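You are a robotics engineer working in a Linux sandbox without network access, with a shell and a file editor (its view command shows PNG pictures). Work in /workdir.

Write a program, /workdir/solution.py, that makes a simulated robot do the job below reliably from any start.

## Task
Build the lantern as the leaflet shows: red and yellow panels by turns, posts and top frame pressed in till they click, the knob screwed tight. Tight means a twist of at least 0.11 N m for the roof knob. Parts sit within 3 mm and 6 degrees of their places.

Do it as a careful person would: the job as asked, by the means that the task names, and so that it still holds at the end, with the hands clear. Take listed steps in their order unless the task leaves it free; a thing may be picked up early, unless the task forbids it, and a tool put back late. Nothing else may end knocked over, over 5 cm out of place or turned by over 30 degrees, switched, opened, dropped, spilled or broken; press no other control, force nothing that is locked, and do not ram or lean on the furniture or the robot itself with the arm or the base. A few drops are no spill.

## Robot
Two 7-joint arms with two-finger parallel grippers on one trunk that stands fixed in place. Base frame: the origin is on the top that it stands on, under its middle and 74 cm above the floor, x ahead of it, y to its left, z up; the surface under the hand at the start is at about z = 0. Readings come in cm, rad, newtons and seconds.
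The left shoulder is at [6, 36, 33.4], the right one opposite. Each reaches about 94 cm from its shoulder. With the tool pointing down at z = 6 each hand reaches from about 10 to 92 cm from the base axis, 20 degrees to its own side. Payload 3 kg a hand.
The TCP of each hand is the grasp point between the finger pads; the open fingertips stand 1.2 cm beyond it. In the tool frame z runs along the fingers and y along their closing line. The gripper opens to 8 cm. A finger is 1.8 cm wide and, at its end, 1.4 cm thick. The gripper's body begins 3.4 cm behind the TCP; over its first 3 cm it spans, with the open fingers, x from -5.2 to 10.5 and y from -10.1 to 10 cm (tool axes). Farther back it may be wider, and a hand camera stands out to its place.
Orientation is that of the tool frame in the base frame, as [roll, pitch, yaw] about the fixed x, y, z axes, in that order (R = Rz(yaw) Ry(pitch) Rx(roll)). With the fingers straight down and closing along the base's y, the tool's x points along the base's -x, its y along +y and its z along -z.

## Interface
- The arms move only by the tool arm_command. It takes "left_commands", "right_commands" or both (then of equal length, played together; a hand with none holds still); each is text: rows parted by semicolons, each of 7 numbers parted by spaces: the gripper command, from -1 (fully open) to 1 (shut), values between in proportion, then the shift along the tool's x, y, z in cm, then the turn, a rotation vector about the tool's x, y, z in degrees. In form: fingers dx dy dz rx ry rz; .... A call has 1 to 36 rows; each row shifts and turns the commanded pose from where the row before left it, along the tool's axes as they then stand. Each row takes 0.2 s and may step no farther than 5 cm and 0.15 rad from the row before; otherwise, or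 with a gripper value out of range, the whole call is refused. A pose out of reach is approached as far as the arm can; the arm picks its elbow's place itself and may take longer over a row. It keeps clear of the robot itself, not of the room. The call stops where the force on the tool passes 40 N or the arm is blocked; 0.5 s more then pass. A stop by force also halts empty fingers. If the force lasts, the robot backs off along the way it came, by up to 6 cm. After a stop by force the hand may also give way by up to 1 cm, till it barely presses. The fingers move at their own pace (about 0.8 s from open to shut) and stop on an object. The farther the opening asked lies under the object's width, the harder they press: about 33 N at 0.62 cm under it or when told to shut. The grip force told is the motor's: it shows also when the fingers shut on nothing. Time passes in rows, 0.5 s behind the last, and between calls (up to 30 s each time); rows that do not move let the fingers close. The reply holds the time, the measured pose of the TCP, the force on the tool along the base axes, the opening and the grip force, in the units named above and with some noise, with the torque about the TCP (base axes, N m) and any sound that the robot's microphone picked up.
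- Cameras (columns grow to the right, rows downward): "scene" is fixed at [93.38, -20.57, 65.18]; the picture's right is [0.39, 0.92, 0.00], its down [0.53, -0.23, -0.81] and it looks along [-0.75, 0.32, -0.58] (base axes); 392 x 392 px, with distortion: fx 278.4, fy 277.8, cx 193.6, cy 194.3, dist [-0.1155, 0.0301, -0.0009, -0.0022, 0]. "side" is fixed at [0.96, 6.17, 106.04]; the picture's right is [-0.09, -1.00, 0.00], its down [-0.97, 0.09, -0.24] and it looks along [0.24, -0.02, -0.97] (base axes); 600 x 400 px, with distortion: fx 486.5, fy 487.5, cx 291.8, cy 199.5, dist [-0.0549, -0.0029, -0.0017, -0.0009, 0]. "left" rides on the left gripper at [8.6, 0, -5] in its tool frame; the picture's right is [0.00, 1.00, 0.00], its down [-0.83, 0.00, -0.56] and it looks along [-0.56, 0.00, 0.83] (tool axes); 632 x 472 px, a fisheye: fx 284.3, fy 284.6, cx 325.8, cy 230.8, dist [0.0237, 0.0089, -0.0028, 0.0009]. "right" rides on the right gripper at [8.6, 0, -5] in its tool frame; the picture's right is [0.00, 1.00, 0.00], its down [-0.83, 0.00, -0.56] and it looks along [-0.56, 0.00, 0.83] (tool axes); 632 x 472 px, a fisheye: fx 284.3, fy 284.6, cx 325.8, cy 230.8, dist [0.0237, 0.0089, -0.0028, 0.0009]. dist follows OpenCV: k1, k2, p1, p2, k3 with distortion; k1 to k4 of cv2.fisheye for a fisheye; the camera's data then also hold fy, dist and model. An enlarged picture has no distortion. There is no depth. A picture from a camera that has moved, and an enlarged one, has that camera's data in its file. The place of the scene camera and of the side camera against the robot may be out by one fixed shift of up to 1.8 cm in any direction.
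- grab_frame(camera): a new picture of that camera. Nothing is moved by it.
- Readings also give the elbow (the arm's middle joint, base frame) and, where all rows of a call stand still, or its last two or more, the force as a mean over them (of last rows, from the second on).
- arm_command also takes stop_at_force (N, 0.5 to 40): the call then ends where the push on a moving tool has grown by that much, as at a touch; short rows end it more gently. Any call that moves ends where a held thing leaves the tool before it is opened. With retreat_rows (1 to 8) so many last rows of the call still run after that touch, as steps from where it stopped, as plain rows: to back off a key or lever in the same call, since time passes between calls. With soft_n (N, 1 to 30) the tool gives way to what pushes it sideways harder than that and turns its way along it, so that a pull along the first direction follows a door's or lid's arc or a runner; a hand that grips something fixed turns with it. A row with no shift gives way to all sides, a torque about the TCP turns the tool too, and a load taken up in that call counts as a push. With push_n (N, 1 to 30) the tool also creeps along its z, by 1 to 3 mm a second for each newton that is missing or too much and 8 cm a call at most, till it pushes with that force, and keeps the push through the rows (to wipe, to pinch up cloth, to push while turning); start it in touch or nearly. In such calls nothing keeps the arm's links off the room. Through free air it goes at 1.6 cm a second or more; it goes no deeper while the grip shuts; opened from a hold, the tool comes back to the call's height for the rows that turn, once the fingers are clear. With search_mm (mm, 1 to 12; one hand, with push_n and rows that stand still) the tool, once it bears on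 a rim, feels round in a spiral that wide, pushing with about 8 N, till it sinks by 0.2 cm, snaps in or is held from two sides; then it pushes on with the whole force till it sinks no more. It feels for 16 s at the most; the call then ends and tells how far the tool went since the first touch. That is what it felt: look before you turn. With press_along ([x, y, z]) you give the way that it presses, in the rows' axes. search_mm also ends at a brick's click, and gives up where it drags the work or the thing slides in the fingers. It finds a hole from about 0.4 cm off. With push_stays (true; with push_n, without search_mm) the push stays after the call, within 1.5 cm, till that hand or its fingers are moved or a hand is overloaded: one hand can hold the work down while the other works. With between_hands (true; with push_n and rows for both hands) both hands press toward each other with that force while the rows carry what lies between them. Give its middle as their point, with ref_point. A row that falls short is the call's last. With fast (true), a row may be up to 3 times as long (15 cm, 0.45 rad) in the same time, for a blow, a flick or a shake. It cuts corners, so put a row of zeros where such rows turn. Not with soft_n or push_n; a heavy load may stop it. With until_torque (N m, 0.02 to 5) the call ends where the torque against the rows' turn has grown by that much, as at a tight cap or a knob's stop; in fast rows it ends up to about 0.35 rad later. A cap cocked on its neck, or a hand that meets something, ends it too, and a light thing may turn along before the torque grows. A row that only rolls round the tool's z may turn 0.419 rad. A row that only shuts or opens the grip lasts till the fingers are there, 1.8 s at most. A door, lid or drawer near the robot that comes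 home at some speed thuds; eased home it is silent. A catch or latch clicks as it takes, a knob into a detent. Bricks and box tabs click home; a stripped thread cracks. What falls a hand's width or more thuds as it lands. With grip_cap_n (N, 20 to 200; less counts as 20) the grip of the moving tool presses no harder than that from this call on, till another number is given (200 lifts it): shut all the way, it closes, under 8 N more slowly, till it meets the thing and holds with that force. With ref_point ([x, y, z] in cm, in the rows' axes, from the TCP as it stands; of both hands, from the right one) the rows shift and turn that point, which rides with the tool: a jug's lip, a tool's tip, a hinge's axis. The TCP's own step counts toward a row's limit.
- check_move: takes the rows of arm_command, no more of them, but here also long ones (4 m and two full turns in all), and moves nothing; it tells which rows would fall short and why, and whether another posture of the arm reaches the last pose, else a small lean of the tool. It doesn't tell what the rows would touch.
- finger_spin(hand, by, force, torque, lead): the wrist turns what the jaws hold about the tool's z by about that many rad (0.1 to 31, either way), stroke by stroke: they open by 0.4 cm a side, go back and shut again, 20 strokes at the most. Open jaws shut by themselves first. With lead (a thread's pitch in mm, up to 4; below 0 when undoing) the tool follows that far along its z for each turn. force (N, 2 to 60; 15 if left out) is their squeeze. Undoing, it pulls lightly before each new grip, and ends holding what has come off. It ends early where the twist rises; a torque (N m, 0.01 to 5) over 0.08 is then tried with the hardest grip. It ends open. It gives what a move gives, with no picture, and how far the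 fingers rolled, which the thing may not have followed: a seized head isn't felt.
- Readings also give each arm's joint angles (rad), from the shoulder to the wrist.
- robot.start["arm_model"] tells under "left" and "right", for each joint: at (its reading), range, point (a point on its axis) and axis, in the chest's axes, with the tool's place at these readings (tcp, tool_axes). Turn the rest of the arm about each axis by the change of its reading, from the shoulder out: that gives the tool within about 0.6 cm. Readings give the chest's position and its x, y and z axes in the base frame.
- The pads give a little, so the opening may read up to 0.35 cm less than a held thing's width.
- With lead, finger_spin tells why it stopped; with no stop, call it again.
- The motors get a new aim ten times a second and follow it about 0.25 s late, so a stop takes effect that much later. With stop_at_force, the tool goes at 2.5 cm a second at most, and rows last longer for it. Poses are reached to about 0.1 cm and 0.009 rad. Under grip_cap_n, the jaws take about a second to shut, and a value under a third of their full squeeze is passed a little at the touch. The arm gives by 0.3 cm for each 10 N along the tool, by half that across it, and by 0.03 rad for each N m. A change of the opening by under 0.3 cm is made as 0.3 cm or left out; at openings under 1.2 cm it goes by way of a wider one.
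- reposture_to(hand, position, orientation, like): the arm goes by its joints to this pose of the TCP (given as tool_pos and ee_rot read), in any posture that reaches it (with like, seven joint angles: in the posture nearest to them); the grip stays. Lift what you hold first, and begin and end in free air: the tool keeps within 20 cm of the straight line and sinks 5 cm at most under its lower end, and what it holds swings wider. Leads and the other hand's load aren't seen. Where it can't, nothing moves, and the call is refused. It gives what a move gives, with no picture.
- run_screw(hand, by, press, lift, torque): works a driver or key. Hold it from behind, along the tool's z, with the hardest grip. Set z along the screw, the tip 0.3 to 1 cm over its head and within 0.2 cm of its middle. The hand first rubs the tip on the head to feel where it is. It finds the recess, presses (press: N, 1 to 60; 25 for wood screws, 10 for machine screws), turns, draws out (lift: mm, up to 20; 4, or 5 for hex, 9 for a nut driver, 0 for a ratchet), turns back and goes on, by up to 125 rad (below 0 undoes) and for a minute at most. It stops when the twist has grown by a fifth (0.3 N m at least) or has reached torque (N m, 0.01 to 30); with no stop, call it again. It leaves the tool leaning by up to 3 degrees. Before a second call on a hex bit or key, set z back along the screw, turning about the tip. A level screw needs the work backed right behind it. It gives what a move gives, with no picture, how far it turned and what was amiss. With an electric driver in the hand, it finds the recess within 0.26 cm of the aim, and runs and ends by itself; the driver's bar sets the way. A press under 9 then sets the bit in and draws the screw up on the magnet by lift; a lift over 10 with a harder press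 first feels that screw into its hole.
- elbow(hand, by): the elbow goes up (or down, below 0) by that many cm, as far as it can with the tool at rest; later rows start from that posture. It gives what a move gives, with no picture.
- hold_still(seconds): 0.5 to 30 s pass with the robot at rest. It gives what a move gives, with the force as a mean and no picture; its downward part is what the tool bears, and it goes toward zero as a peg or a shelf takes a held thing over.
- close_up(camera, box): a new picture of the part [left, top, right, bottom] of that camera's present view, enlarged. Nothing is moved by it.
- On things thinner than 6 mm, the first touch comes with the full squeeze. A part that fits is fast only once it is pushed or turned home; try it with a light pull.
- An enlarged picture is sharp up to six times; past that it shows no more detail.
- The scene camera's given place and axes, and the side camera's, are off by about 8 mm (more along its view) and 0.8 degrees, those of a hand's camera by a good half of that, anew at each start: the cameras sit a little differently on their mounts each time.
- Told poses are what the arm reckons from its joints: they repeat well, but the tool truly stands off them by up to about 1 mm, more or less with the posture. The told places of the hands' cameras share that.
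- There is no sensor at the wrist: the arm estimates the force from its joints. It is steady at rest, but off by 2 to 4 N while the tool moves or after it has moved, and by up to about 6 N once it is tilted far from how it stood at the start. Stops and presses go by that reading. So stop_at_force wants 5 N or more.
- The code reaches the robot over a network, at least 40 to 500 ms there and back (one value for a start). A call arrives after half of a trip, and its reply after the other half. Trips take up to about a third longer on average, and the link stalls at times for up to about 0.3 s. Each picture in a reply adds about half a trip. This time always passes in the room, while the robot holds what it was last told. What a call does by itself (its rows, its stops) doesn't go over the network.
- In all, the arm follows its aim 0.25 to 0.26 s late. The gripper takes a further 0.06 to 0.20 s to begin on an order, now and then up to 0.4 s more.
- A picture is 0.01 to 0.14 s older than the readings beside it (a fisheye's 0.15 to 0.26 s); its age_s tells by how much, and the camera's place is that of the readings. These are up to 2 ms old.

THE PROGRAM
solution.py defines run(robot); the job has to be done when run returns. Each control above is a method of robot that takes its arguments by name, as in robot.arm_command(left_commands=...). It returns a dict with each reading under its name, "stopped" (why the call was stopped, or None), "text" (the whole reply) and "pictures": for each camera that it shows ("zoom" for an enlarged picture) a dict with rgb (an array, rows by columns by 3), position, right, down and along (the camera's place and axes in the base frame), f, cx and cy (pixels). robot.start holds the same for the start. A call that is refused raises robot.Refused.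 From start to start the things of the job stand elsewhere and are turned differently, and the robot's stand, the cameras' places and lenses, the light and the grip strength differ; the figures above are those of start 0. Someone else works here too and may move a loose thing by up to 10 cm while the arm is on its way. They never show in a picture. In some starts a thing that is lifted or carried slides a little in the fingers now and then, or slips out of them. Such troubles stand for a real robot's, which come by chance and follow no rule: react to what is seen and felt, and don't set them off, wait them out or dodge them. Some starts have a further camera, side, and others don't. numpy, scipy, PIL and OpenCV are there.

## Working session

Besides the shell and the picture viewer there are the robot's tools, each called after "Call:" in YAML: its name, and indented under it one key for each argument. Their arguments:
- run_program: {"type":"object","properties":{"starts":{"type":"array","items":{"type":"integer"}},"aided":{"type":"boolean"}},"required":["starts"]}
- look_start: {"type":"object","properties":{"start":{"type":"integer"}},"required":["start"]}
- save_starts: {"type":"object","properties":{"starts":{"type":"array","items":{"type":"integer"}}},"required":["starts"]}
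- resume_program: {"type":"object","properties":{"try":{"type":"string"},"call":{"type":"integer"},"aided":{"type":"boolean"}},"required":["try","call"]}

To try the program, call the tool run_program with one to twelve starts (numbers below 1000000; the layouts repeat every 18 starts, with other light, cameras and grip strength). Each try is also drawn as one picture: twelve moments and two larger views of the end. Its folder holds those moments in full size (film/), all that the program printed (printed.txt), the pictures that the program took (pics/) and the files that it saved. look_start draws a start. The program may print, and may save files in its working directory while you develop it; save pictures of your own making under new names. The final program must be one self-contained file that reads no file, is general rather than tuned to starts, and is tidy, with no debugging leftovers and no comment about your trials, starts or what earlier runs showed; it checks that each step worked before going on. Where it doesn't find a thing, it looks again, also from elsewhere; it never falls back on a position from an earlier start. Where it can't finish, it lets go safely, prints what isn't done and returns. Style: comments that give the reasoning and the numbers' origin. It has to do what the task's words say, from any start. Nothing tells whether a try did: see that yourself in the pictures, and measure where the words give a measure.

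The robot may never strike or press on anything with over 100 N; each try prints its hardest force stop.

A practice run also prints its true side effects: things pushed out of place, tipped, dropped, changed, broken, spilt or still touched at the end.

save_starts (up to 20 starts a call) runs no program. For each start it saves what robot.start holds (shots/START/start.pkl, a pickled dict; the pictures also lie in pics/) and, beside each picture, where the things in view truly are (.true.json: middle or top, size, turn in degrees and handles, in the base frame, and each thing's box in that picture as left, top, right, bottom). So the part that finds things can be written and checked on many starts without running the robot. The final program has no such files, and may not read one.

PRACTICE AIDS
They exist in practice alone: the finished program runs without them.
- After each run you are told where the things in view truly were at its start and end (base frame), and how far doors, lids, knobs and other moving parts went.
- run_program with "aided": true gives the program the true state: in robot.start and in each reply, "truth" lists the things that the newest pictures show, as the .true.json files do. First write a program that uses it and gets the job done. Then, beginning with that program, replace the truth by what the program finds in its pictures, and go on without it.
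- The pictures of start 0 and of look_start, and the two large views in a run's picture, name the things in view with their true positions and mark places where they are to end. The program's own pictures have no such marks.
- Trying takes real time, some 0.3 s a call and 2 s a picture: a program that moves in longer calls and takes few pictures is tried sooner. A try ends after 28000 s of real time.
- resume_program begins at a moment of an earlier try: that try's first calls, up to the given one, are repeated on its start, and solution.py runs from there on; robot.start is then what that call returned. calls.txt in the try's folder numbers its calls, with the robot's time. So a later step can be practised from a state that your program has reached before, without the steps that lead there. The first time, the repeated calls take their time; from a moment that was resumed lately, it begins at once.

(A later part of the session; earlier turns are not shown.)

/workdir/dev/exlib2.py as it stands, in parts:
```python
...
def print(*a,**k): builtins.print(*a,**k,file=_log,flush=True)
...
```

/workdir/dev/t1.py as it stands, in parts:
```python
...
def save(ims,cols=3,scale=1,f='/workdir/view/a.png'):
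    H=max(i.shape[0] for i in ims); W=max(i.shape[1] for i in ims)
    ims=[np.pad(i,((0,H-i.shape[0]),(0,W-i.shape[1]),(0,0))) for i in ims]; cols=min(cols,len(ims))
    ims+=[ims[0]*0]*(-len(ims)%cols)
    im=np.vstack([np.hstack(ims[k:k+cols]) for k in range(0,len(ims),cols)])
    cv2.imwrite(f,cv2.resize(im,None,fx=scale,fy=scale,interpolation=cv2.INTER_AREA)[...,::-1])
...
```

View /tmp/ends60.png

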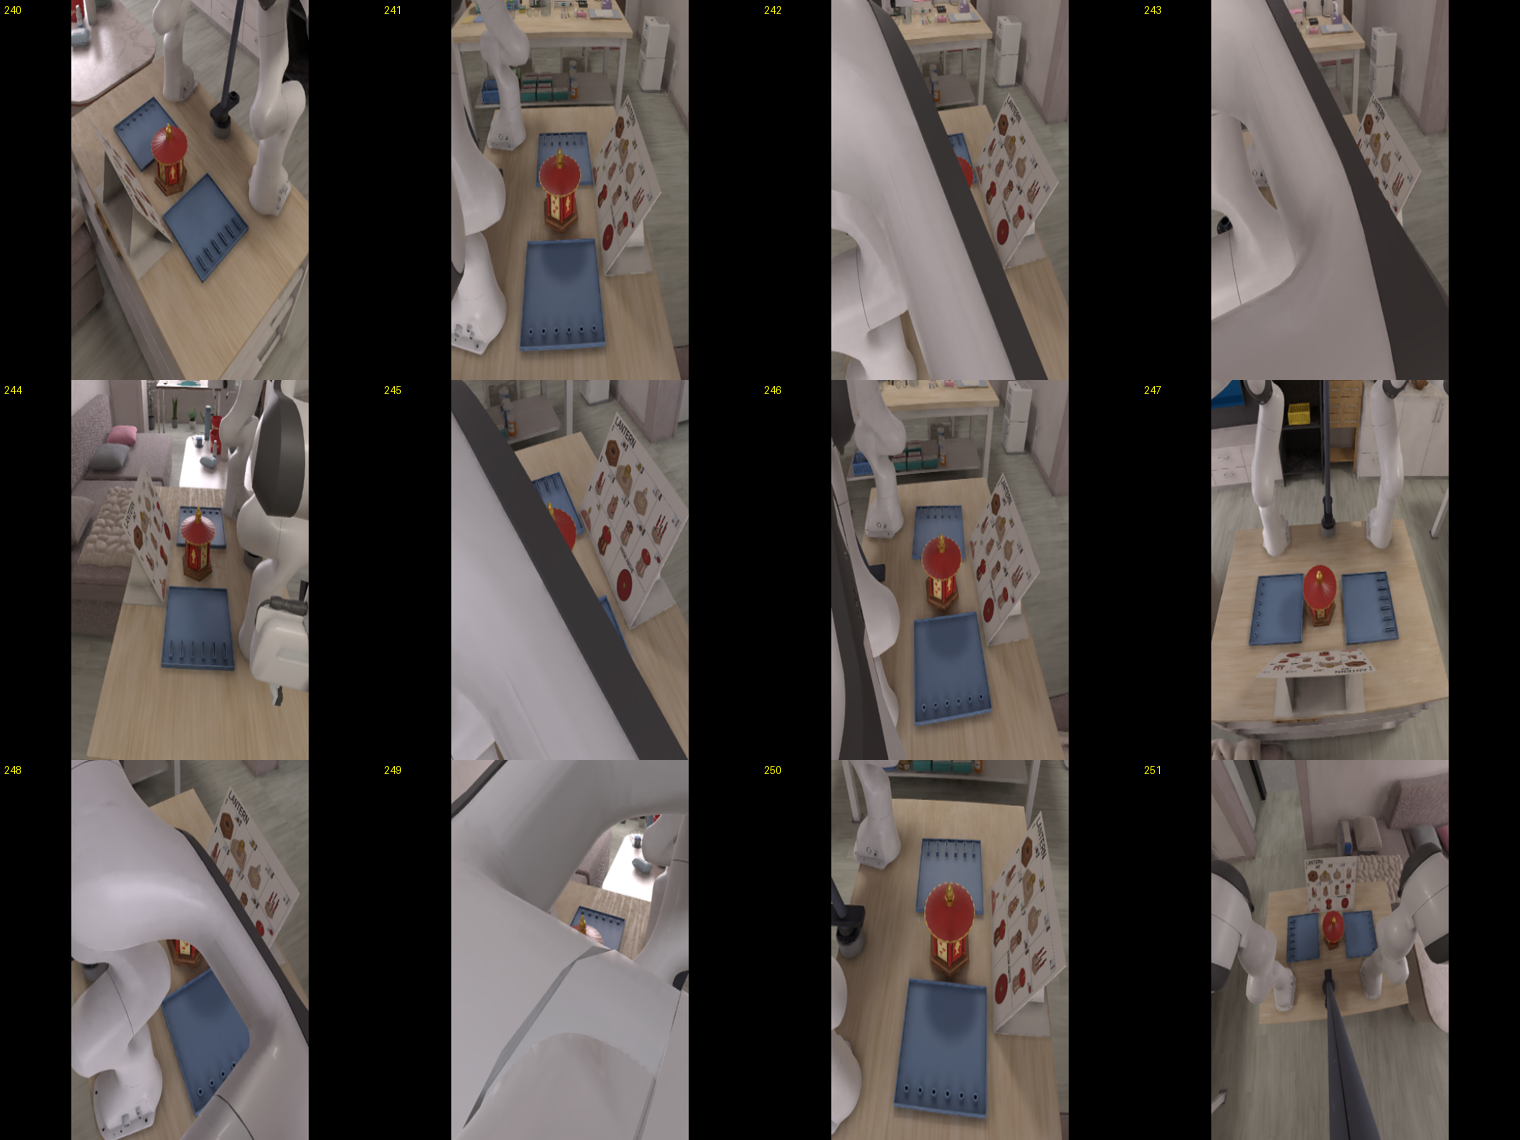

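```bash
cd /workdir && grep -n "TIGHT\|def screw\|def tighten\|def knob\|click" solution.py | head -40; n=$(grep -n "^def run" solution.py | cut -d: -f1); sed -n "$((n-120)),\$p" solution.py
```

```text
427:# it is aimed, the push (N), and whether it clicks.
428:Fitting = namedtuple("Fitting", "depth hover force clicks")
1258:    """The line to the robot. It keeps the newest readings and counts the clicks heard."""
1261:        self.robot, self.readings, self.clicks = robot, dict(robot.start), 0
1266:        self.clicks += any(row.startswith("heard") and ("snap" in row or "click" in row)
2551:        way, fitting, clicks = self.held, thing.kind.fitting, self.link.clicks
2562:            return self.link.clicks > clicks if fitting.clicks else abs(above()) < min(0.3, 0.6 * fitting.depth)
2609:            if not kind.fitting.clicks and kind is not KNOB:
2629:        """Looks whether a part that doesn't click sits in its place; a panel shows only from the side."""
2662:    def screw(self, thing, way):
        if stopped != "out of reach":
            arm.follow([shift(*step) @ start], push_n=5, stop_at_force=12,
                       press_along=[float(v) for v in -start[2, :3]])
        thing.pose = shift(*(arm.pose - start)[:2, 3] / 2) @ thing.pose       # it may not have followed all the way
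        arm.follow([raised(arm.pose, 2), backed(raised(arm.pose, 2), LOOK_DISTANCE - 2)])
        arm.fingers, thing.known = -1.0, False
        return True

    def make_room(self, thing):
        """For a part that no grip can move: drags it out or, every third time, clears away what is in its way."""
        occupant = self.planner.at_rack_end(thing)
        if occupant and self.move(occupant, []):
            return
        if thing.stuck % 3 and self.drag(thing):
            return
        for _ in range(2):      # what is in its way may be hemmed in too
            thing = self.planner.in_the_way(thing)
            if thing is None or self.move(thing, []) or self.drag(thing):
                return

    def next_part(self, kind):
        """A fallen part comes first. If no grip can move it, it waits for the others, which may be
        what hems it in, unless it lies by the lantern. Taking the farthest of those in a rack
        first frees its far places for those that need a new grip."""
        def urgency(thing):
            waits = thing.stuck == 1 and length((thing.middle - self.table.lantern.middle)[:2]) > 13
            return not waits, not self.table.racked(thing) or thing.set_down > 0, thing.pose[0, 3]

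        return max(self.table.of(kind), key=urgency)

    def install(self, kind, seats):
        """Puts one more part of this kind into one of the seats."""
        free = [seat for seat in seats if not self.table.lantern.kind.has(kind, seat)]
        for _ in range(20):
            thing = self.next_part(kind)
            if not self.move(thing, free):
                thing.stuck += 1
                try:
                    if self.next_part(kind) is thing:
                        self.make_room(thing)
                except Setback as setback:
                    print(f"Trying again: {setback}.")
            if thing not in self.table.things:
                return
        raise Unfinished(f"the {kind.name} couldn't be put in")

    def nudge(self, slot, leans_in, firmness):
        """Sets a leaning panel upright with a fingertip; each step of firmness is about 0.05 cm.

        It stays up only if it is pushed a degree or two past upright, which levers its foot off the
        slot's wall. One that leans inward can't be pulled. But if it is bent in a little farther
        and let go suddenly, it springs over to the outside, and the next round takes it from there."""
        # A fingertip reaches about 0.07 cm, or 0.7 degrees, farther than the hand's boxes have it.
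        arm, tool = self.planner.go_to_nudge(slot, 7.5 + 0.4 * firmness if leans_in else 0.2 + 0.5 * firmness)
        inward = (self.table.lantern.pose @ slot)[:3, 1]
        near, clear = (tool @ shift(0, 0, -gap / (tool[:3, 2] @ inward)) for gap in (1.2, 0.5))
        arm.follow([near], stop_at_force=10)
        arm.follow(np.linspace(near, tool, 6), stop_at_force=10)
        for _ in range(2):
            if (tool - arm.pose)[:3, 3] @ inward > 0.04:
                arm.follow([tool], stop_at_force=10)
        if leans_in:
            arm.snatch(RUN_UP - 2)
        else:
            arm.follow(np.linspace(arm.pose, clear, 12)[1:])       # slowly, or it would swing back out
        arm.follow([tool @ shift(0, 0, -RUN_UP)])

    def straighten(self):
        """The panels stand loose in their slots, and the work on the knob jogs them. One that has
        tipped leans by 5 degrees, with its middle 0.43 cm out of place; the 0.3 cm that are allowed
        are reached at 3.3 degrees. Returns how many panels aren't known to be within that."""
        firmness, last, left = Counter(), {}, len(SLOTS)
        for rounds_left in reversed(range(14)):
            try:
                if not self.table.lantern.known and not self.eyes.locate_lantern():
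                    break
                leans = self.eyes.sight_leans()
            except Setback as setback:
                print(f"Looking again: {setback}.")
                continue
            # An outward lean is easy to mend, so less of it is let pass.
            leaning = {k: lean > 0 for k, lean in leans.items() if not -2.4 < lean < 2.8}
            left = len(SLOTS) - len(leans) + len(leaning)
            if not leaning or not rounds_left:
                break
            for k, leans_in in leaning.items():
                if k in last:
                    # Its last nudge was too weak if it leans as before, and too firm if the other way.
                    before = last.pop(k)
                    firmness[k, before] += 1 if before == leans_in else -1
                try:
                    self.nudge(SLOTS[k], leans_in, min(firmness[k, leans_in], 5))
                    last[k] = leans_in
                except Setback as setback:
                    print(f"Trying again: {setback}.")
        return left

    def survey(self):
        for _ in range(4):
            try:
                return self.eyes.survey()
            except Setback as setback:
                print(f"Looking again: {setback}.")
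        raise Unfinished("the parts can't be made out")

    def missing(self):
        """The names of the parts that aren't in yet."""
        built = self.table.lantern.kind if self.table.lantern else Lantern()
        return [kind.name for kind, seats in STEPS for seat in seats if not built.has(kind, seat)]

    def finish(self):
        """Sets down whatever is still held, and takes both hands away."""
        if self.held:
            self.set_down()
        try:
            self.planner.use(None)
        except Setback as setback:
            print(f"The hands stay where they are: {setback}.")


def run(robot):
    builder = Builder(robot)
    try:
        builder.survey()
        for kind, seats in STEPS:
            for _ in seats:
                builder.install(kind, seats)
        left = builder.straighten()
        print(f"The lantern is built, but {left} of its panels may lean." if left else "The lantern is built.")
    except (Unfinished, robot.Refused) as reason:
        print(f"Stopped: {reason}. Not put in: {', '.join(builder.missing())}.")
    builder.finish()
```

```bash
cd /workdir && python3 - <<'E'
from PIL import Image, ImageDraw
import glob,re,os
S=[242,243,245,248,249]
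W=Image.new('RGB',(5*300,len(S)*260))
for r,s in enumerate(S):
    fs=sorted(glob.glob(f'/workdir/runs/060_start{s}/pics/*.png'),key=lambda f:int(os.path.basename(f).split('_')[0]))
    calls=[l.split() for l in open(f'/workdir/runs/060_start{s}/calls.txt')]
    print(s,len(fs),[os.path.basename(f) for f in fs[-16:]],Counter if False else '')
    pick=[fs[-1],fs[-3],fs[-5],fs[-7],fs[-8]]
    for c,f in enumerate(pick):
        im=Image.open(f).convert('RGB'); im.thumbnail((300,260)); ImageDraw.Draw(im).text((4,4),f'{s} {os.path.basename(f)}',fill=(255,255,0))
        W.paste(im,(300*c,260*r))
W.save('/tmp/ends60b.png')
E
```

```text
242 150 ['1025_zoom.png', '1034_zoom.png', '1043_zoom.png', '1053_zoom.png', '1064_zoom.png', '1080_zoom.png', '1086_zoom.png', '1091_zoom.png', '1101_zoom.png', '1106_zoom.png', '1171_zoom.png', '1176_zoom.png', '1181_zoom.png', '1191_zoom.png', '1196_zoom.png', '1202_zoom.png'] 
243 167 ['1224_zoom.png', '1233_zoom.png', '1242_zoom.png', '1251_zoom.png', '1270_zoom.png', '1275_zoom.png', '1280_zoom.png', '1291_zoom.png', '1296_zoom.png', '1301_zoom.png', '1355_zoom.png', '1363_zoom.png', '1369_zoom.png', '1379_zoom.png', '1384_zoom.png', '1389_zoom.png'] 
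245 220 ['1590_zoom.png', '1597_zoom.png', '1604_zoom.png', '1609_zoom.png', '1628_zoom.png', '1633_zoom.png', '1638_zoom.png', '1645_zoom.png', '1652_zoom.png', '1657_zoom.png', '1675_zoom.png', '1680_zoom.png', '1686_zoom.png', '1693_zoom.png', '1700_zoom.png', '1705_zoom.png'] 
248 191 ['1411_zoom.png', '1421_zoom.png', '1426_zoom.png', '1431_zoom.png', '1448_zoom.png', '1453_zoom.png', '1459_zoom.png', '1469_zoom.png', '1474_zoom.png', '1479_zoom.png', '1492_zoom.png', '1497_zoom.png', '1504_zoom.png', '1514_zoom.png', '1519_zoom.png', '1524_zoom.png'] 
249 167 ['1117_zoom.png', '1124_zoom.png', '1132_zoom.png', '1137_zoom.png', '1162_zoom.png', '1168_zoom.png', '1175_zoom.png', '1182_zoom.png', '1188_zoom.png', '1196_zoom.png', '1212_zoom.png', '1218_zoom.png', '1225_zoom.png', '1232_zoom.png', '1237_zoom.png', '1243_zoom.png'] 
```

View /tmp/ends60b.png

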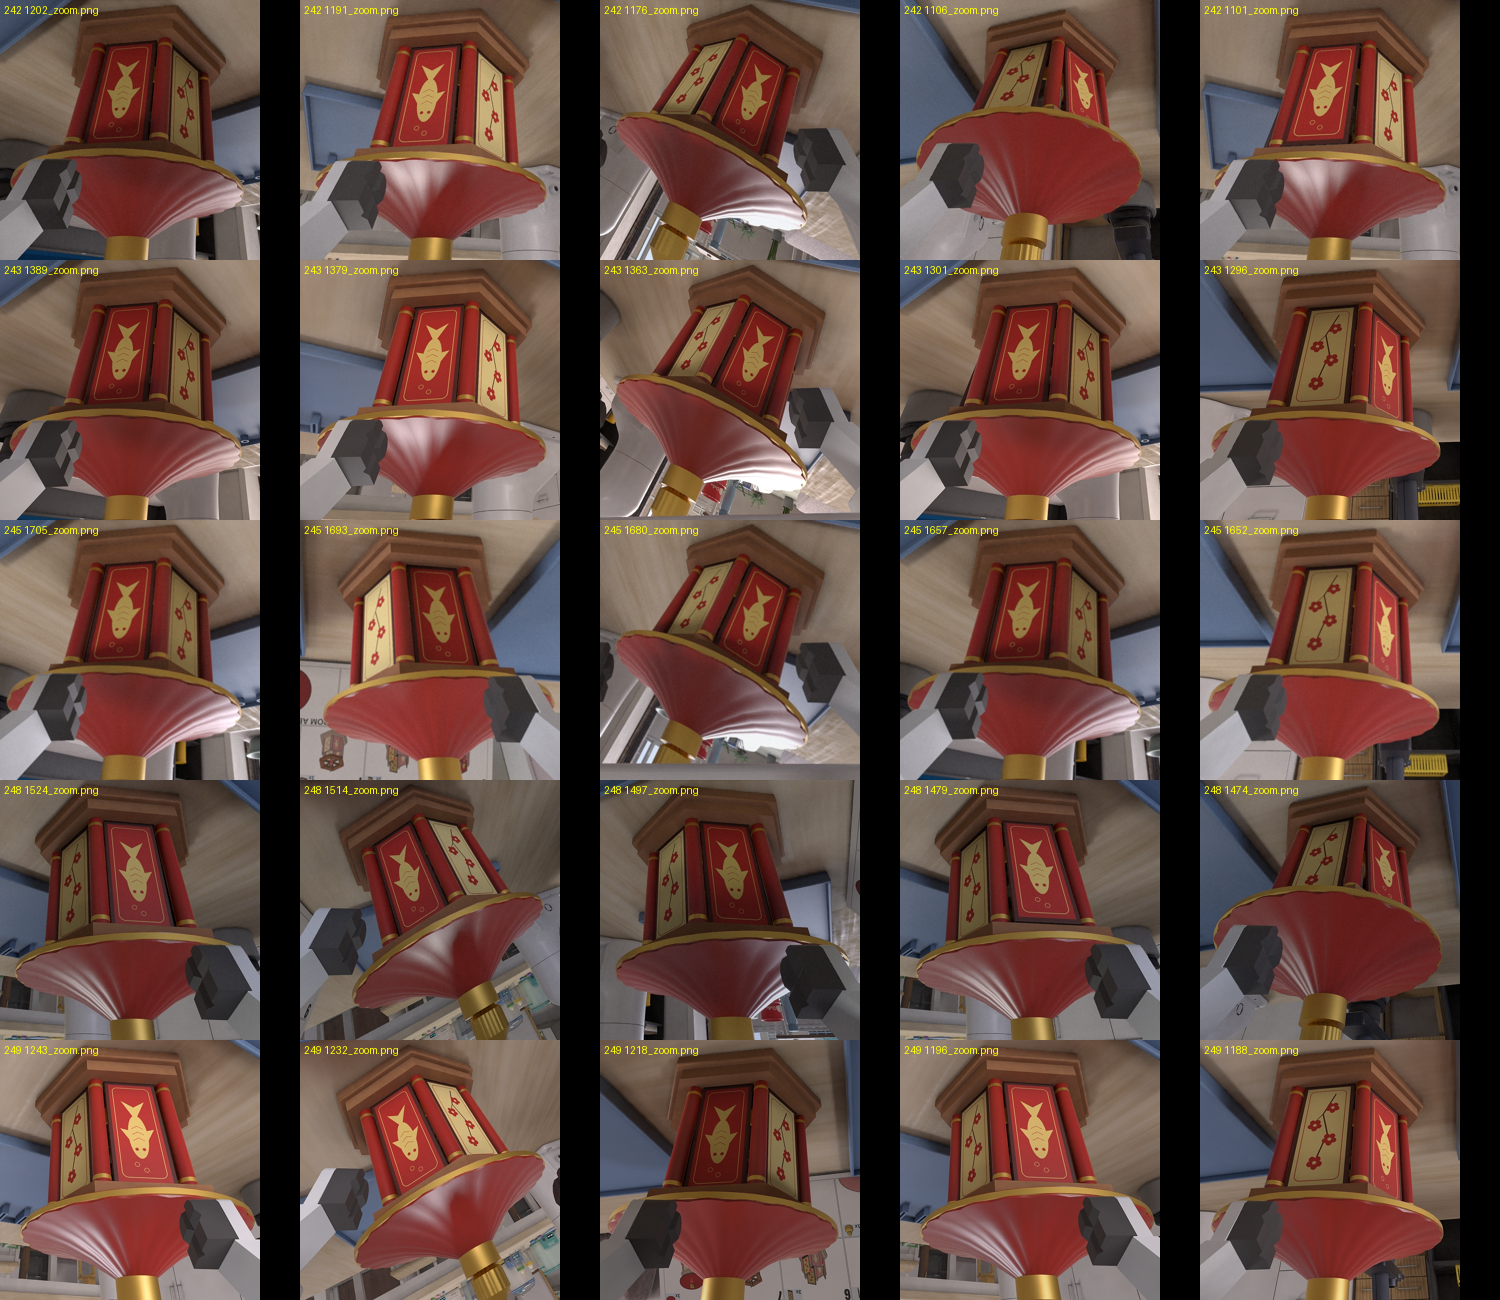

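```bash
cd /workdir && sed -n 2545,2745p solution.py
```

```text
                return
        raise Setback("the lantern can't be made out")

    def lower(self, thing, offsets):
        """Lowers the part by feel and presses it home; returns whether it got there. Each time
        that it meets the rim instead, it is lifted and tried at the next offset."""
        way, fitting, clicks = self.held, thing.kind.fitting, self.link.clicks
        arm, aimed = way.arm, way.goal @ inverse(way.hold)
        depth = fitting.depth if way.seat is not None else 1.6 * self.table.is_stand(thing.kind, way.goal)

        def above():
            self.check_hold(thing)
            return arm.pose[2, 3] - aimed[2, 3]

        def home():
            if way.seat is None:
                return above() < (0.6 if depth else 1.0)
            return self.link.clicks > clicks if fitting.clicks else abs(above()) < min(0.3, 0.6 * fitting.depth)

        if length(arm.pose[:2, 3] - aimed[:2, 3]) > 1.5:
            arm.follow([raised(aimed, above())])
        if fitting.hover > depth + 3:
            arm.settle(raised(aimed, fitting.hover - 0.5), 0.05)
        for offset in offsets:
            tool = shift(*way.goal[:3, :3] @ offset) @ aimed
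            if not arm.follow([raised(tool, depth + 0.4)], stop_at_force=8):
                arm.settle(raised(tool, depth + 0.4))
                arm.follow([raised(tool, -0.8)], stop_at_force=8)
            if not home() and -0.3 < above() < depth - 0.12:
                # It has found the chamfer, so a firm push can only bring it home.
                arm.follow([raised(arm.pose, -above() - 1.5)], stop_at_force=fitting.force)
                arm.rest()
            if home() or not 0.1 < above() < depth + 0.6:
                break
            arm.follow([raised(arm.pose, depth + 1.0 - above())])
        return home()

    def put(self, thing, seats):
        """Brings the held part to its goal and lets go. The offsets that it tries are steps of about
        the play that the parts have; a panel has the least of it across its faces."""
        kind = thing.kind
        for misses, along in enumerate((0, 0, 0.15, -0.15)):
            self.aim(thing, doubtful=misses % 2 == 1)
            if not self.planner.still_fits(thing, self.held):
                self.held = self.planner.choose_again(thing, self.held, seats) or self.held
                self.aim(thing)
            if isinstance(kind, Panel):
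                offsets = lattice([along], [0, 0.13, -0.13, 0.26, -0.26], [0])
            else:
                offsets = [np.zeros(3), *circle(0.13 + 0.05 * misses, 0, 4, 45 * misses)]
            # The goal has just been measured, so a first miss more likely comes from a slide.
            if self.lower(thing, offsets if misses else offsets[:1]):
                break
        else:
            raise Setback(f"the {kind.name} doesn't go in")
        way = self.held
        if way.seat is not None and kind is KNOB:
            way = self.screw(thing, way)
        thing.pose = way.goal
        self.let_go(way)
        if way.seat is None:
            thing.known = self.table.racked(thing)
            thing.set_down += 1
        else:
            if not kind.fitting.clicks and kind is not KNOB:
                self.verify(thing, way)
            self.table.things.remove(thing)
            self.table.lantern.kind = Lantern((*self.table.lantern.kind.parts, (kind, way.seat)))

    def let_go(self, way):
        arm, self.held = way.arm, None
        if way.width < 0.5:
            # A panel tips over against its slot's wall from 1.6 degrees on. Jaws that open by only
            # 0.16 cm a side keep it under that till it has come to rest.
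            arm.set_width(0.62)
            self.link.call("hold_still", seconds=1)
            arm.follow([raised(arm.pose, height) for height in np.arange(0.5, 3.1, 0.5)])
        else:
            arm.set_width(min(OPEN, way.width + 2 * FINGER_ROOM))
            arm.follow([raised(arm.pose, 3)], stop_at_force=12)
        arm.fingers = -1.0 if way.width > 2 else arm.fingers
        arm.follow([raised(arm.pose, LOOK_DISTANCE - 3)])

    def verify(self, thing, way):
        """Looks whether a part that doesn't click sits in its place; a panel shows only from the side."""
        arm, look = way.arm, way.arm.pose
        arm.fingers = -1.0
        for missed in range(3):
            if missed or isinstance(thing.kind, Panel):
                arm.follow([self.planner.aside(arm, look, (5 + 2 * missed) * look[:3, 1], thing)])
            arm.rest()
            if self.eyes.sight_seated(arm, thing):
                return
        # It was felt to go home, so it counts as out only if it shows somewhere else.
        thing.known = False
        if self.eyes.locate(thing) and length(thing.middle - Thing(thing.kind, way.goal).middle) > 1.5:
            raise Setback(f"the {thing.kind.name} hasn't stayed in its place")

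    def regrip(self, thing, way, sunk):
        """Lets go of the knob, rolls back, and takes it again right on its axis."""
        arm = way.arm
        arm.set_width(way.width + 0.8)
        arm.follow([raised(arm.pose, 1.5)])      # half of that only takes the push off
        arm.roll(arm.roll_room() - STROKE)
        thing.pose = shift(*thing.pose[:2, 3], way.goal[2, 3] - sunk)
        pose, fit = self.eyes.measure(KNOB, thing.pose, [self.eyes.zoom(arm, thing.spheres)],
                                      spread(0.15, 0.03, 0.05, 0.05), thing)
        if fit.share > 0.6:
            thing.pose = pose
        # The jaws creep down as they push; from this height their tips stay clear of the roof.
        tool = shift(*thing.pose[:3, 3] + 1.8 * UP) @ downward(heading(-arm.pose[:3, 0]))
        arm.follow([tool])
        arm.settle(tool, 0.05)
        arm.set_width(0)
        if abs(arm.width - way.width) > 0.3:
            raise Unfinished("the knob isn't between the fingers")

    def screw(self, thing, way):
        """Turns the knob down its thread, stroke by stroke; returns the way with its new seat.

        The lantern weighs only 4 N. It would turn along from 0.15 N m on, and rocking it by half a
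        degree tips the panels in their slots. So the hand presses it down and gives way sideways.
        The torque reading is noisy and now and then ends a stroke for nothing, so the knob counts
        as home only when three more strokes meet the same twist at once, or six if that is early."""
        arm, turned, firm = way.arm, 0.0, 0
        arm.roll(0, pause=5, push_n=10, soft_n=GIVE, press_along=[float(v) for v in -arm.pose[2, :3]])
        thing.pose = way.goal
        for stroke in range(45):
            if not stroke or arm.roll_room() < 30:
                self.regrip(thing, way, THREAD_DEPTH * min(1.0, turned / THREAD_TURN))
            # The hand overshoots a stop and springs back with a jolt, so it comes to the seat slowly.
            left = THREAD_TURN - 120 - turned
            degrees, pace = (min(left, STROKE), 7) if left > 10 else (64, 2)
            gained, stopped = arm.roll(min(degrees, arm.roll_room()), pace, 3,
                                       push_n=PUSH, soft_n=GIVE, until_torque=TWIST)
            turned += gained
            firm = firm + 1 if stopped and gained < 12 else int(stopped)
            if firm > (3 if turned > THREAD_TURN - 80 else 6):
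                break
        else:
            raise Unfinished("the knob doesn't get tight")
        # A last pull, which needs no sensing: squeezing with 22 N, the jaws slip at about 0.29 N m.
        arm.roll(15, 2, 3, push_n=15, soft_n=GIVE, grip_cap_n=22)
        seat = raised(way.seat, -THREAD_DEPTH)
        return way._replace(seat=seat, goal=self.table.lantern.pose @ seat)

    def put_back(self, thing):
        """Frees the hand by the way that is surest to be open: back to where the part came from."""
        self.held = self.held._replace(goal=thing.pose, seat=None)
        try:
            self.put(thing, [])
        except Setback:
            if self.held:
                thing.pose = self.set_down()

    def set_down(self):
        """Lets go of the held part where it first touches, straight below; returns its pose there."""
        way = self.held
        way.arm.follow([raised(way.arm.pose, -way.arm.pose[2, 3])], stop_at_force=6)
        pose = way.arm.pose @ way.hold
        self.let_go(way)
        return pose

    def refresh(self, thing):
        """Measures anew whatever is in doubt and bears on moving the thing. A tray slides under a
        few newtons, so its rack is in doubt after each mishap and each grip outside the racks."""
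        if not self.table.lantern.known and not self.eyes.locate_lantern():
            raise Unfinished("the lantern can't be found")
        if self.table.tray_of(thing.kind) in self.table.pushed:
            self.eyes.sight_tray(self.table.tray_of(thing.kind))
        for other in self.table.things:
            if other.lost and other is not thing:
                self.eyes.locate(other)
        if not thing.known and not self.eyes.locate(thing):
            raise Unfinished(f"the {thing.kind.name} can't be found")

    def move(self, thing, seats):
        """Moves the thing into one of the seats, or else to a place that allows a better grip.
        Returns False if there is no way to take it."""
        way, lantern = None, self.table.lantern
        try:
            self.refresh(thing)
            way = self.planner.choose(thing, seats)
            if way is None:
                thing.known = False
                return False
            if not self.table.racked(thing):
                self.table.pushed = self.table.of(TRAY)
            self.pick(thing, way)
            self.put(thing, seats)
        except Setback as setback:
            print(f"Trying again: {setback}.")
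            if self.held:
                self.put_back(thing)
            if way:
                thing.failed.append((way.arm, way.tool))
            thing.known, self.table.pushed = False, self.table.of(TRAY)
            if length((thing.middle - lantern.middle)[:2]) < 20:
                lantern.known = False       # whatever went wrong so near to it may have shifted it
        return True
```

```bash
cd /workdir && grep -n -i "open(\|pickle\|truth\|#DEV\|debug\|\btrial\|\bstart [0-9]\|earlier run\|practice\|np\.load\|imread\|imwrite\|time\.sleep\|TODO" solution.py; echo ---; grep -n "print(" solution.py; echo ---; grep -n -i "#.*\(runs\?\b\|tries\|starts\|seen in\|showed\|found to\|turned out\)" solution.py
```

```text
1489:def in_the_open(pose):
1583:            if height < CRUISE or in_the_open(pose) and x > unfolded - 3:
1668:            if not in_the_open(arm.pose):
1682:        outside = [k for k, pose in enumerate(path) if in_the_open(pose)]
1683:        arm.way_back = [] if in_the_open(goal) else path[max(outside, default=0):][::-1]
1825:        trials = list(itertools.product(kind.grips + kind.spare_grips * fallen, slews, depths))
1826:        trials += [(grip, 0, np.inf) for grip in kind.shallow_grips if fallen and pose[2, 2] > 0.5]
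1827:        for grip, slew, depth in trials:
1831:            tilts = np.array([downward(0, tilt) for tilt in range(-180, 180, 10 if in_the_open(pose) else 5)])
---
1432:            print(f"The {self.name} arm keeps its posture: {refusal}")
2736:            print(f"Trying again: {setback}.")
2799:                    print(f"Trying again: {setback}.")
2836:                print(f"Looking again: {setback}.")
2852:                    print(f"Trying again: {setback}.")
2860:                print(f"Looking again: {setback}.")
2875:            print(f"The hands stay where they are: {setback}.")
2886:        print(f"The lantern is built, but {left} of its panels may lean." if left else "The lantern is built.")
2888:        print(f"Stopped: {reason}. Not put in: {', '.join(builder.missing())}.")
---
660:# knob's seat is where its thread starts.
```

```bash
cd /workdir && grep -n "^TWIST\|^PUSH\|^THREAD_TURN" -B2 solution.py; cp solution.py solution_060.py.bak
```

```text
2450-THREAD_DEPTH, THREAD_TURN, TWIST = 0.61, 2200, 0.22
2451-STROKE = 224        # degrees; the wrist can roll that far, and it fills one call
2452:PUSH, GIVE = 20, 4  # N; so pressed down, the lantern rocks only from 9 N across the knob
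```

Call:
run_program:
  starts: [252,253,254,255,256,257]

```text
start 252: the program ran to its end; ended at 2990 s after 2327 calls; force stops 0; side effects: none; picture: runs/061_start252/film.png
truly, at the start (base frame, cm): lantern base middle [31.3, 5.1, 1.2], turned -92.0 degrees; candle holder middle [0.1, 24.0, 1.4], turned 71.0 degrees; battery candle middle [10.7, 21.0, 3.5], turned 16.0 degrees; fish panel middle [19.4, 40.5, 6.1], turned -90.0 degrees; blossom panel middle [28.1, 40.5, 6.1], turned -90.0 degrees; fish panel middle [23.6, 40.5, 6.1], turned -90.0 degrees; blossom panel middle [32.3, 40.5, 6.1], turned -90.0 degrees; fish panel middle [36.5, 40.5, 6.1], turned -90.0 degrees; blossom panel middle [40.4, 40.5, 6.1], turned -90.0 degrees; lantern roof middle [31.5, -16.3, 2.9], turned -90.0 degrees; lantern post middle [17.6, -30.7, 6.7], turned -90.0 degrees; lantern post middle [21.8, -30.6, 6.7], turned -90.0 degrees; lantern post middle [26.0, -30.6, 6.7], turned -90.0 degrees; lantern post middle [30.2, -30.6, 6.7], turned -90.0 degrees; lantern post middle [34.4, -30.6, 6.7], turned -90.0 degrees; lantern post middle [38.6, -30.6, 6.7], turned -90.0 degrees
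truly, at the end (base frame, cm): lantern base middle [31.3, 5.2, 1.2], turned -89.0 degrees; candle holder middle [31.4, 5.3, 2.6], turned 128.0 degrees; battery candle middle [31.4, 5.2, 5.0], turned 171.0 degrees; fish panel middle [28.7, 9.7, 6.7], turned -149.0 degrees; blossom panel middle [26.1, 5.1, 6.7], turned 91.0 degrees; fish panel middle [28.7, 0.7, 6.7], turned 151.0 degrees; blossom panel middle [33.8, 9.8, 6.7], turned -28.0 degrees; fish panel middle [36.5, 5.3, 6.7], turned -88.0 degrees; blossom panel middle [34.0, 0.7, 6.7], turned -149.0 degrees; lantern roof middle [31.4, 5.2, 15.9], turned 137.0 degrees; lantern post middle [26.1, 8.1, 7.3], turned 150.0 degrees; lantern post middle [31.3, 11.2, 7.3], turned -119.0 degrees; lantern post middle [36.6, 2.3, 7.3], turned -28.0 degrees; lantern post middle [36.5, 8.3, 7.3], turned -120.0 degrees; lantern post middle [26.2, 2.1, 7.3], turned -14.0 degrees; lantern post middle [31.4, -0.8, 7.3], turned -58.0 degrees
Trying again: the top frame slipped out.
Trying again: the knob slipped out.
The lantern is built.

start 253: the program ran to its end; ended at 2031 s after 1514 calls; force stops 1, the hardest at 40 N; side effects: none; picture: runs/061_start253/film.png
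truly, at the start (base frame, cm): lantern base middle [41.2, 0.1, 1.2], turned -82.0 degrees; candle holder middle [26.5, 2.2, 1.4], turned -157.0 degrees; battery candle middle [17.7, 4.0, 3.5], turned 140.0 degrees; fish panel middle [28.3, 37.6, 6.1], turned -90.0 degrees; blossom panel middle [36.9, 37.6, 6.1], turned -90.0 degrees; fish panel middle [32.5, 37.6, 6.1], turned -90.0 degrees; blossom panel middle [41.1, 37.7, 6.1], turned -90.0 degrees; fish panel middle [45.3, 37.7, 6.1], turned -90.0 degrees; blossom panel middle [49.3, 37.7, 6.1], turned -90.0 degrees; lantern roof middle [34.3, -23.0, 2.9], turned -118.0 degrees; lantern post middle [27.5, -36.5, 6.7], turned -90.0 degrees; lantern post middle [31.7, -36.5, 6.7], turned -90.0 degrees; lantern post middle [35.9, -36.5, 6.7], turned -90.0 degrees; lantern post middle [40.1, -36.5, 6.7], turned -90.0 degrees; lantern post middle [44.3, -36.5, 6.7], turned -90.0 degrees; lantern post middle [48.5, -36.5, 6.7], turned -90.0 degrees
truly, at the end (base frame, cm): lantern base middle [41.2, 0.0, 1.2], turned -81.0 degrees; candle holder middle [41.2, 0.0, 2.6], turned -51.0 degrees; battery candle middle [41.2, 0.1, 5.0], turned 14.0 degrees; fish panel middle [43.1, 4.9, 6.7], turned -20.0 degrees; blossom panel middle [46.3, 0.8, 6.7], turned -80.0 degrees; fish panel middle [44.4, -4.0, 6.7], turned -141.0 degrees; blossom panel middle [39.4, -4.9, 6.7], turned -21.0 degrees; fish panel middle [36.1, -0.8, 6.7], turned 100.0 degrees; blossom panel middle [38.0, 4.1, 6.7], turned 40.0 degrees; lantern roof middle [41.2, 0.0, 15.9], turned 83.0 degrees; lantern post middle [45.9, 3.8, 7.3], turned -6.0 degrees; lantern post middle [40.3, 6.0, 7.3], turned 53.0 degrees; lantern post middle [46.8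, -2.1, 7.3], turned 129.0 degrees; lantern post middle [35.6, 2.2, 7.3], turned 159.0 degrees; lantern post middle [42.1, -5.9, 7.3], turned -6.0 degrees; lantern post middle [36.5, -3.7, 7.3], turned -81.0 degrees
Trying again: in this posture the arm couldn't lift the red panel out.
Trying again: the red panel slipped out.
The lantern is built.

start 254: the program ran to its end; ended at 2402 s after 1679 calls; force stops 0; side effects: none; picture: runs/061_start254/film.png
truly, at the start (base frame, cm): lantern base middle [36.3, 0.5, 1.2], turned -87.0 degrees; candle holder middle [14.5, 10.1, 1.4], turned -153.0 degrees; battery candle middle [19.2, 1.2, 3.5], turned 47.0 degrees; fish panel middle [24.4, 35.5, 6.1], turned -90.0 degrees; blossom panel middle [33.1, 35.5, 6.1], turned -90.0 degrees; fish panel middle [28.6, 35.5, 6.1], turned -90.0 degrees; blossom panel middle [37.3, 35.5, 6.1], turned -90.0 degrees; fish panel middle [41.5, 35.5, 6.1], turned -90.0 degrees; blossom panel middle [45.4, 35.5, 6.1], turned -90.0 degrees; lantern roof middle [35.2, -21.5, 2.9], turned -92.0 degrees; lantern post middle [20.6, -35.2, 6.7], turned -92.0 degrees; lantern post middle [24.8, -35.4, 6.7], turned -92.0 degrees; lantern post middle [29.0, -35.6, 6.7], turned -92.0 degrees; lantern post middle [33.2, -35.7, 6.7], turned -92.0 degrees; lantern post middle [37.4, -35.9, 6.7], turned -92.0 degrees; lantern post middle [41.6, -36.1, 6.7], turned -92.0 degrees
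truly, at the end (base frame, cm): lantern base middle [36.3, 0.3, 1.2], turned -85.0 degrees; candle holder middle [36.3, 0.3, 2.6], turned -31.0 degrees; battery candle middle [36.4, 0.4, 5.0], turned 37.0 degrees; fish panel middle [39.2, -3.7, 6.7], turned 35.0 degrees; blossom panel middle [41.5, 0.7, 6.7], turned -84.0 degrees; fish panel middle [38.5, 5.0, 6.7], turned 155.0 degrees; blossom panel middle [34.2, -4.4, 6.7], turned -25.0 degrees; fish panel middle [31.2, -0.2, 6.7], turned -85.0 degrees; blossom panel middle [33.4, 4.5, 6.7], turned -145.0 degrees; lantern roof middle [36.3, 0.2, 15.9], turned -23.0 degrees; lantern post middle [41.8, -2.2, 7.3], turned -144.0 degrees; lantern post middle [30.9, 2.8, 7.3], turned -85.0 degrees; lantern post middle [41.2, 3.8, 7.3], turned 5.0 degrees; lantern post middle [35.8, 6.3, 7.3], turned -175.0 degrees; lantern post middle [36.9, -5.7, 7.3], turned -40.0 degrees; lantern post middle [31.4, -3.2, 7.3], turned 35.0 degrees
Trying again: in this posture the arm couldn't lift the red panel out.
The lantern is built.

start 255: the program ran to its end; ended at 1909 s after 1428 calls; force stops 0; side effects: none; picture: runs/061_start255/film.png
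truly, at the start (base frame, cm): lantern base middle [33.5, -0.4, 1.2], turned -92.0 degrees; candle holder middle [9.5, -3.6, 1.4], turned -133.0 degrees; battery candle middle [46.9, 44.3, 3.5], turned 135.0 degrees; fish panel middle [23.0, 35.3, 6.1], turned -91.0 degrees; blossom panel middle [31.7, 35.2, 6.1], turned -91.0 degrees; fish panel middle [27.2, 35.2, 6.1], turned -91.0 degrees; blossom panel middle [35.9, 35.1, 6.1], turned -91.0 degrees; fish panel middle [40.1, 35.1, 6.1], turned -91.0 degrees; blossom panel middle [44.0, 35.1, 6.1], turned -91.0 degrees; lantern roof middle [36.5, -22.2, 2.9], turned -90.0 degrees; lantern post middle [22.5, -36.5, 6.7], turned -90.0 degrees; lantern post middle [26.7, -36.5, 6.7], turned -90.0 degrees; lantern post middle [30.9, -36.5, 6.7], turned -90.0 degrees; lantern post middle [35.1, -36.5, 6.7], turned -90.0 degrees; lantern post middle [39.3, -36.5, 6.7], turned -90.0 degrees; lantern post middle [43.5, -36.5, 6.7], turned -90.0 degrees
truly, at the end (base frame, cm): lantern base middle [33.4, -0.3, 1.2], turned -88.0 degrees; battery candle middle [33.5, -0.3, 5.0], turned -88.0 degrees; fish panel middle [36.0, -4.6, 6.7], turned 32.0 degrees; blossom panel middle [38.6, -0.1, 6.7], turned -87.0 degrees; fish panel middle [35.8, 4.4, 6.7], turned -28.0 degrees; blossom panel middle [31.1, -4.8, 6.7], turned -28.0 degrees; fish panel middle [28.2, -0.4, 6.7], turned -88.0 degrees; blossom panel middle [30.7, 4.1, 6.7], turned -149.0 degrees; lantern roof middle [33.5, -0.3, 15.9], turned -142.0 degrees; lantern post middle [38.5, 2.9, 7.3], turned -103.0 degrees; lantern post middle [38.7, -3.1, 7.3], turned -73.0 degrees; lantern post middle [33.2, 5.7, 7.3], turned -133.0 degrees; lantern post middle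 [28.1, 2.5, 7.3], turned -13.0 degrees; lantern post middle [33.6, -6.3, 7.3], turned -58.0 degrees; lantern post middle [28.3, -3.5, 7.3], turned -13.0 degrees; top frame middle [33.4, -0.3, 15.8], turned 92.0 degrees
Trying again: in this posture the arm couldn't lift the red panel out.
The lantern is built.

start 256: the program ran to its end; ended at 1863 s after 1196 calls; force stops 0; side effects: none; picture: runs/061_start256/film.png
truly, at the start (base frame, cm): lantern base middle [39.3, -10.6, 1.2], turned -90.0 degrees; candle holder middle [25.1, -6.9, 1.4], turned 20.0 degrees; battery candle middle [12.1, 11.4, 3.5], turned -128.0 degrees; fish panel middle [29.4, 25.5, 6.1], turned -90.0 degrees; blossom panel middle [38.1, 25.5, 6.1], turned -90.0 degrees; fish panel middle [33.6, 25.5, 6.1], turned -90.0 degrees; blossom panel middle [42.3, 25.5, 6.1], turned -90.0 degrees; fish panel middle [46.5, 25.5, 6.1], turned -90.0 degrees; blossom panel middle [50.4, 25.5, 6.1], turned -90.0 degrees; lantern roof middle [41.5, -32.2, 2.9], turned -90.0 degrees; lantern post middle [27.5, -46.5, 6.7], turned -90.0 degrees; lantern post middle [31.7, -46.5, 6.7], turned -90.0 degrees; lantern post middle [35.9, -46.5, 6.7], turned -90.0 degrees; lantern post middle [40.1, -46.5, 6.7], turned -90.0 degrees; lantern post middle [44.3, -46.5, 6.7], turned -90.0 degrees; lantern post middle [48.5, -46.5, 6.7], turned -90.0 degrees
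truly, at the end (base frame, cm): lantern base middle [39.1, -10.9, 1.2], turned -87.0 degrees; candle holder middle [39.1, -10.8, 2.6], turned -4.0 degrees; battery candle middle [39.1, -11.0, 5.0], turned -141.0 degrees; fish panel middle [41.5, -6.3, 6.7], turned 153.0 degrees; blossom panel middle [44.2, -10.7, 6.7], turned -87.0 degrees; fish panel middle [42.0, -15.1, 6.7], turned -147.0 degrees; blossom panel middle [36.9, -15.4, 6.7], turned -27.0 degrees; fish panel middle [34.1, -11.1, 6.7], turned -87.0 degrees; blossom panel middle [36.5, -6.6, 6.7], turned -147.0 degrees; lantern roof middle [39.1, -10.9, 15.9], turned -132.0 degrees; lantern post middle [34.1, -14.1, 7.3], turned -87.0 degrees; lantern post middle [44.2, -7.6, 7.3], turned -44.0 degrees; lantern post middle [39.4, -16.9, 7.3], turned -73.0 degrees; lantern post middle [33.8, -8.1, 7.3], turned -58.0 degrees; lantern post middle [38.9, -4.9, 7.3], turned -88.0 degrees; lantern post middle [44.5, -13.6, 7.3], turned 123.0 degrees
The lantern is built.

start 257: the program ran to its end; ended at 1603 s after 1080 calls; force stops 0; side effects: none; picture: runs/061_start257/film.png
truly, at the start (base frame, cm): lantern base middle [38.5, -10.6, 1.2], turned -92.0 degrees; candle holder middle [23.2, -9.7, 1.4], turned -132.0 degrees; battery candle middle [18.3, 15.1, 3.5], turned 35.0 degrees; fish panel middle [28.3, 27.2, 6.1], turned -90.0 degrees; blossom panel middle [37.0, 27.1, 6.1], turned -90.0 degrees; fish panel middle [32.5, 27.2, 6.1], turned -90.0 degrees; blossom panel middle [41.2, 27.1, 6.1], turned -90.0 degrees; fish panel middle [45.4, 27.1, 6.1], turned -90.0 degrees; blossom panel middle [49.3, 27.1, 6.1], turned -90.0 degrees; lantern roof middle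 [41.2, -31.8, 2.9], turned -90.0 degrees; lantern post middle [27.2, -46.1, 6.7], turned -90.0 degrees; lantern post middle [31.4, -46.1, 6.7], turned -90.0 degrees; lantern post middle [35.6, -46.1, 6.7], turned -90.0 degrees; lantern post middle [39.8, -46.1, 6.7], turned -90.0 degrees; lantern post middle [44.0, -46.2, 6.7], turned -90.0 degrees; lantern post middle [48.2, -46.2, 6.7], turned -90.0 degrees
truly, at the end (base frame, cm): lantern base middle [38.4, -10.7, 1.2], turned -89.0 degrees; candle holder middle [38.4, -10.8, 2.6], turned -55.0 degrees; battery candle middle [38.4, -10.7, 5.0], turned -113.0 degrees; fish panel middle [41.2, -15.1, 6.7], turned 31.0 degrees; blossom panel middle [43.6, -10.7, 6.7], turned -88.0 degrees; fish panel middle [40.9, -6.3, 6.7], turned -29.0 degrees; blossom panel middle [35.9, -15.3, 6.7], turned -29.0 degrees; fish panel middle [33.2, -10.9, 6.7], turned -88.0 degrees; blossom panel middle [35.7, -6.4, 6.7], turned 31.0 degrees; lantern roof middle [38.4, -10.7, 15.9], turned -46.0 degrees; lantern post middle [33.3, -13.9, 7.3], turned -104.0 degrees; lantern post middle [43.6, -7.6, 7.3], turned -59.0 degrees; lantern post middle [38.6, -16.7, 7.3], turned -74.0 degrees; lantern post middle [33.2, -7.9, 7.3], turned -45.0 degrees; lantern post middle [38.3, -4.7, 7.3], turned 46.0 degrees; lantern post middle [43.7, -13.6, 7.3], turned -44.0 degrees
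The lantern is built.
```

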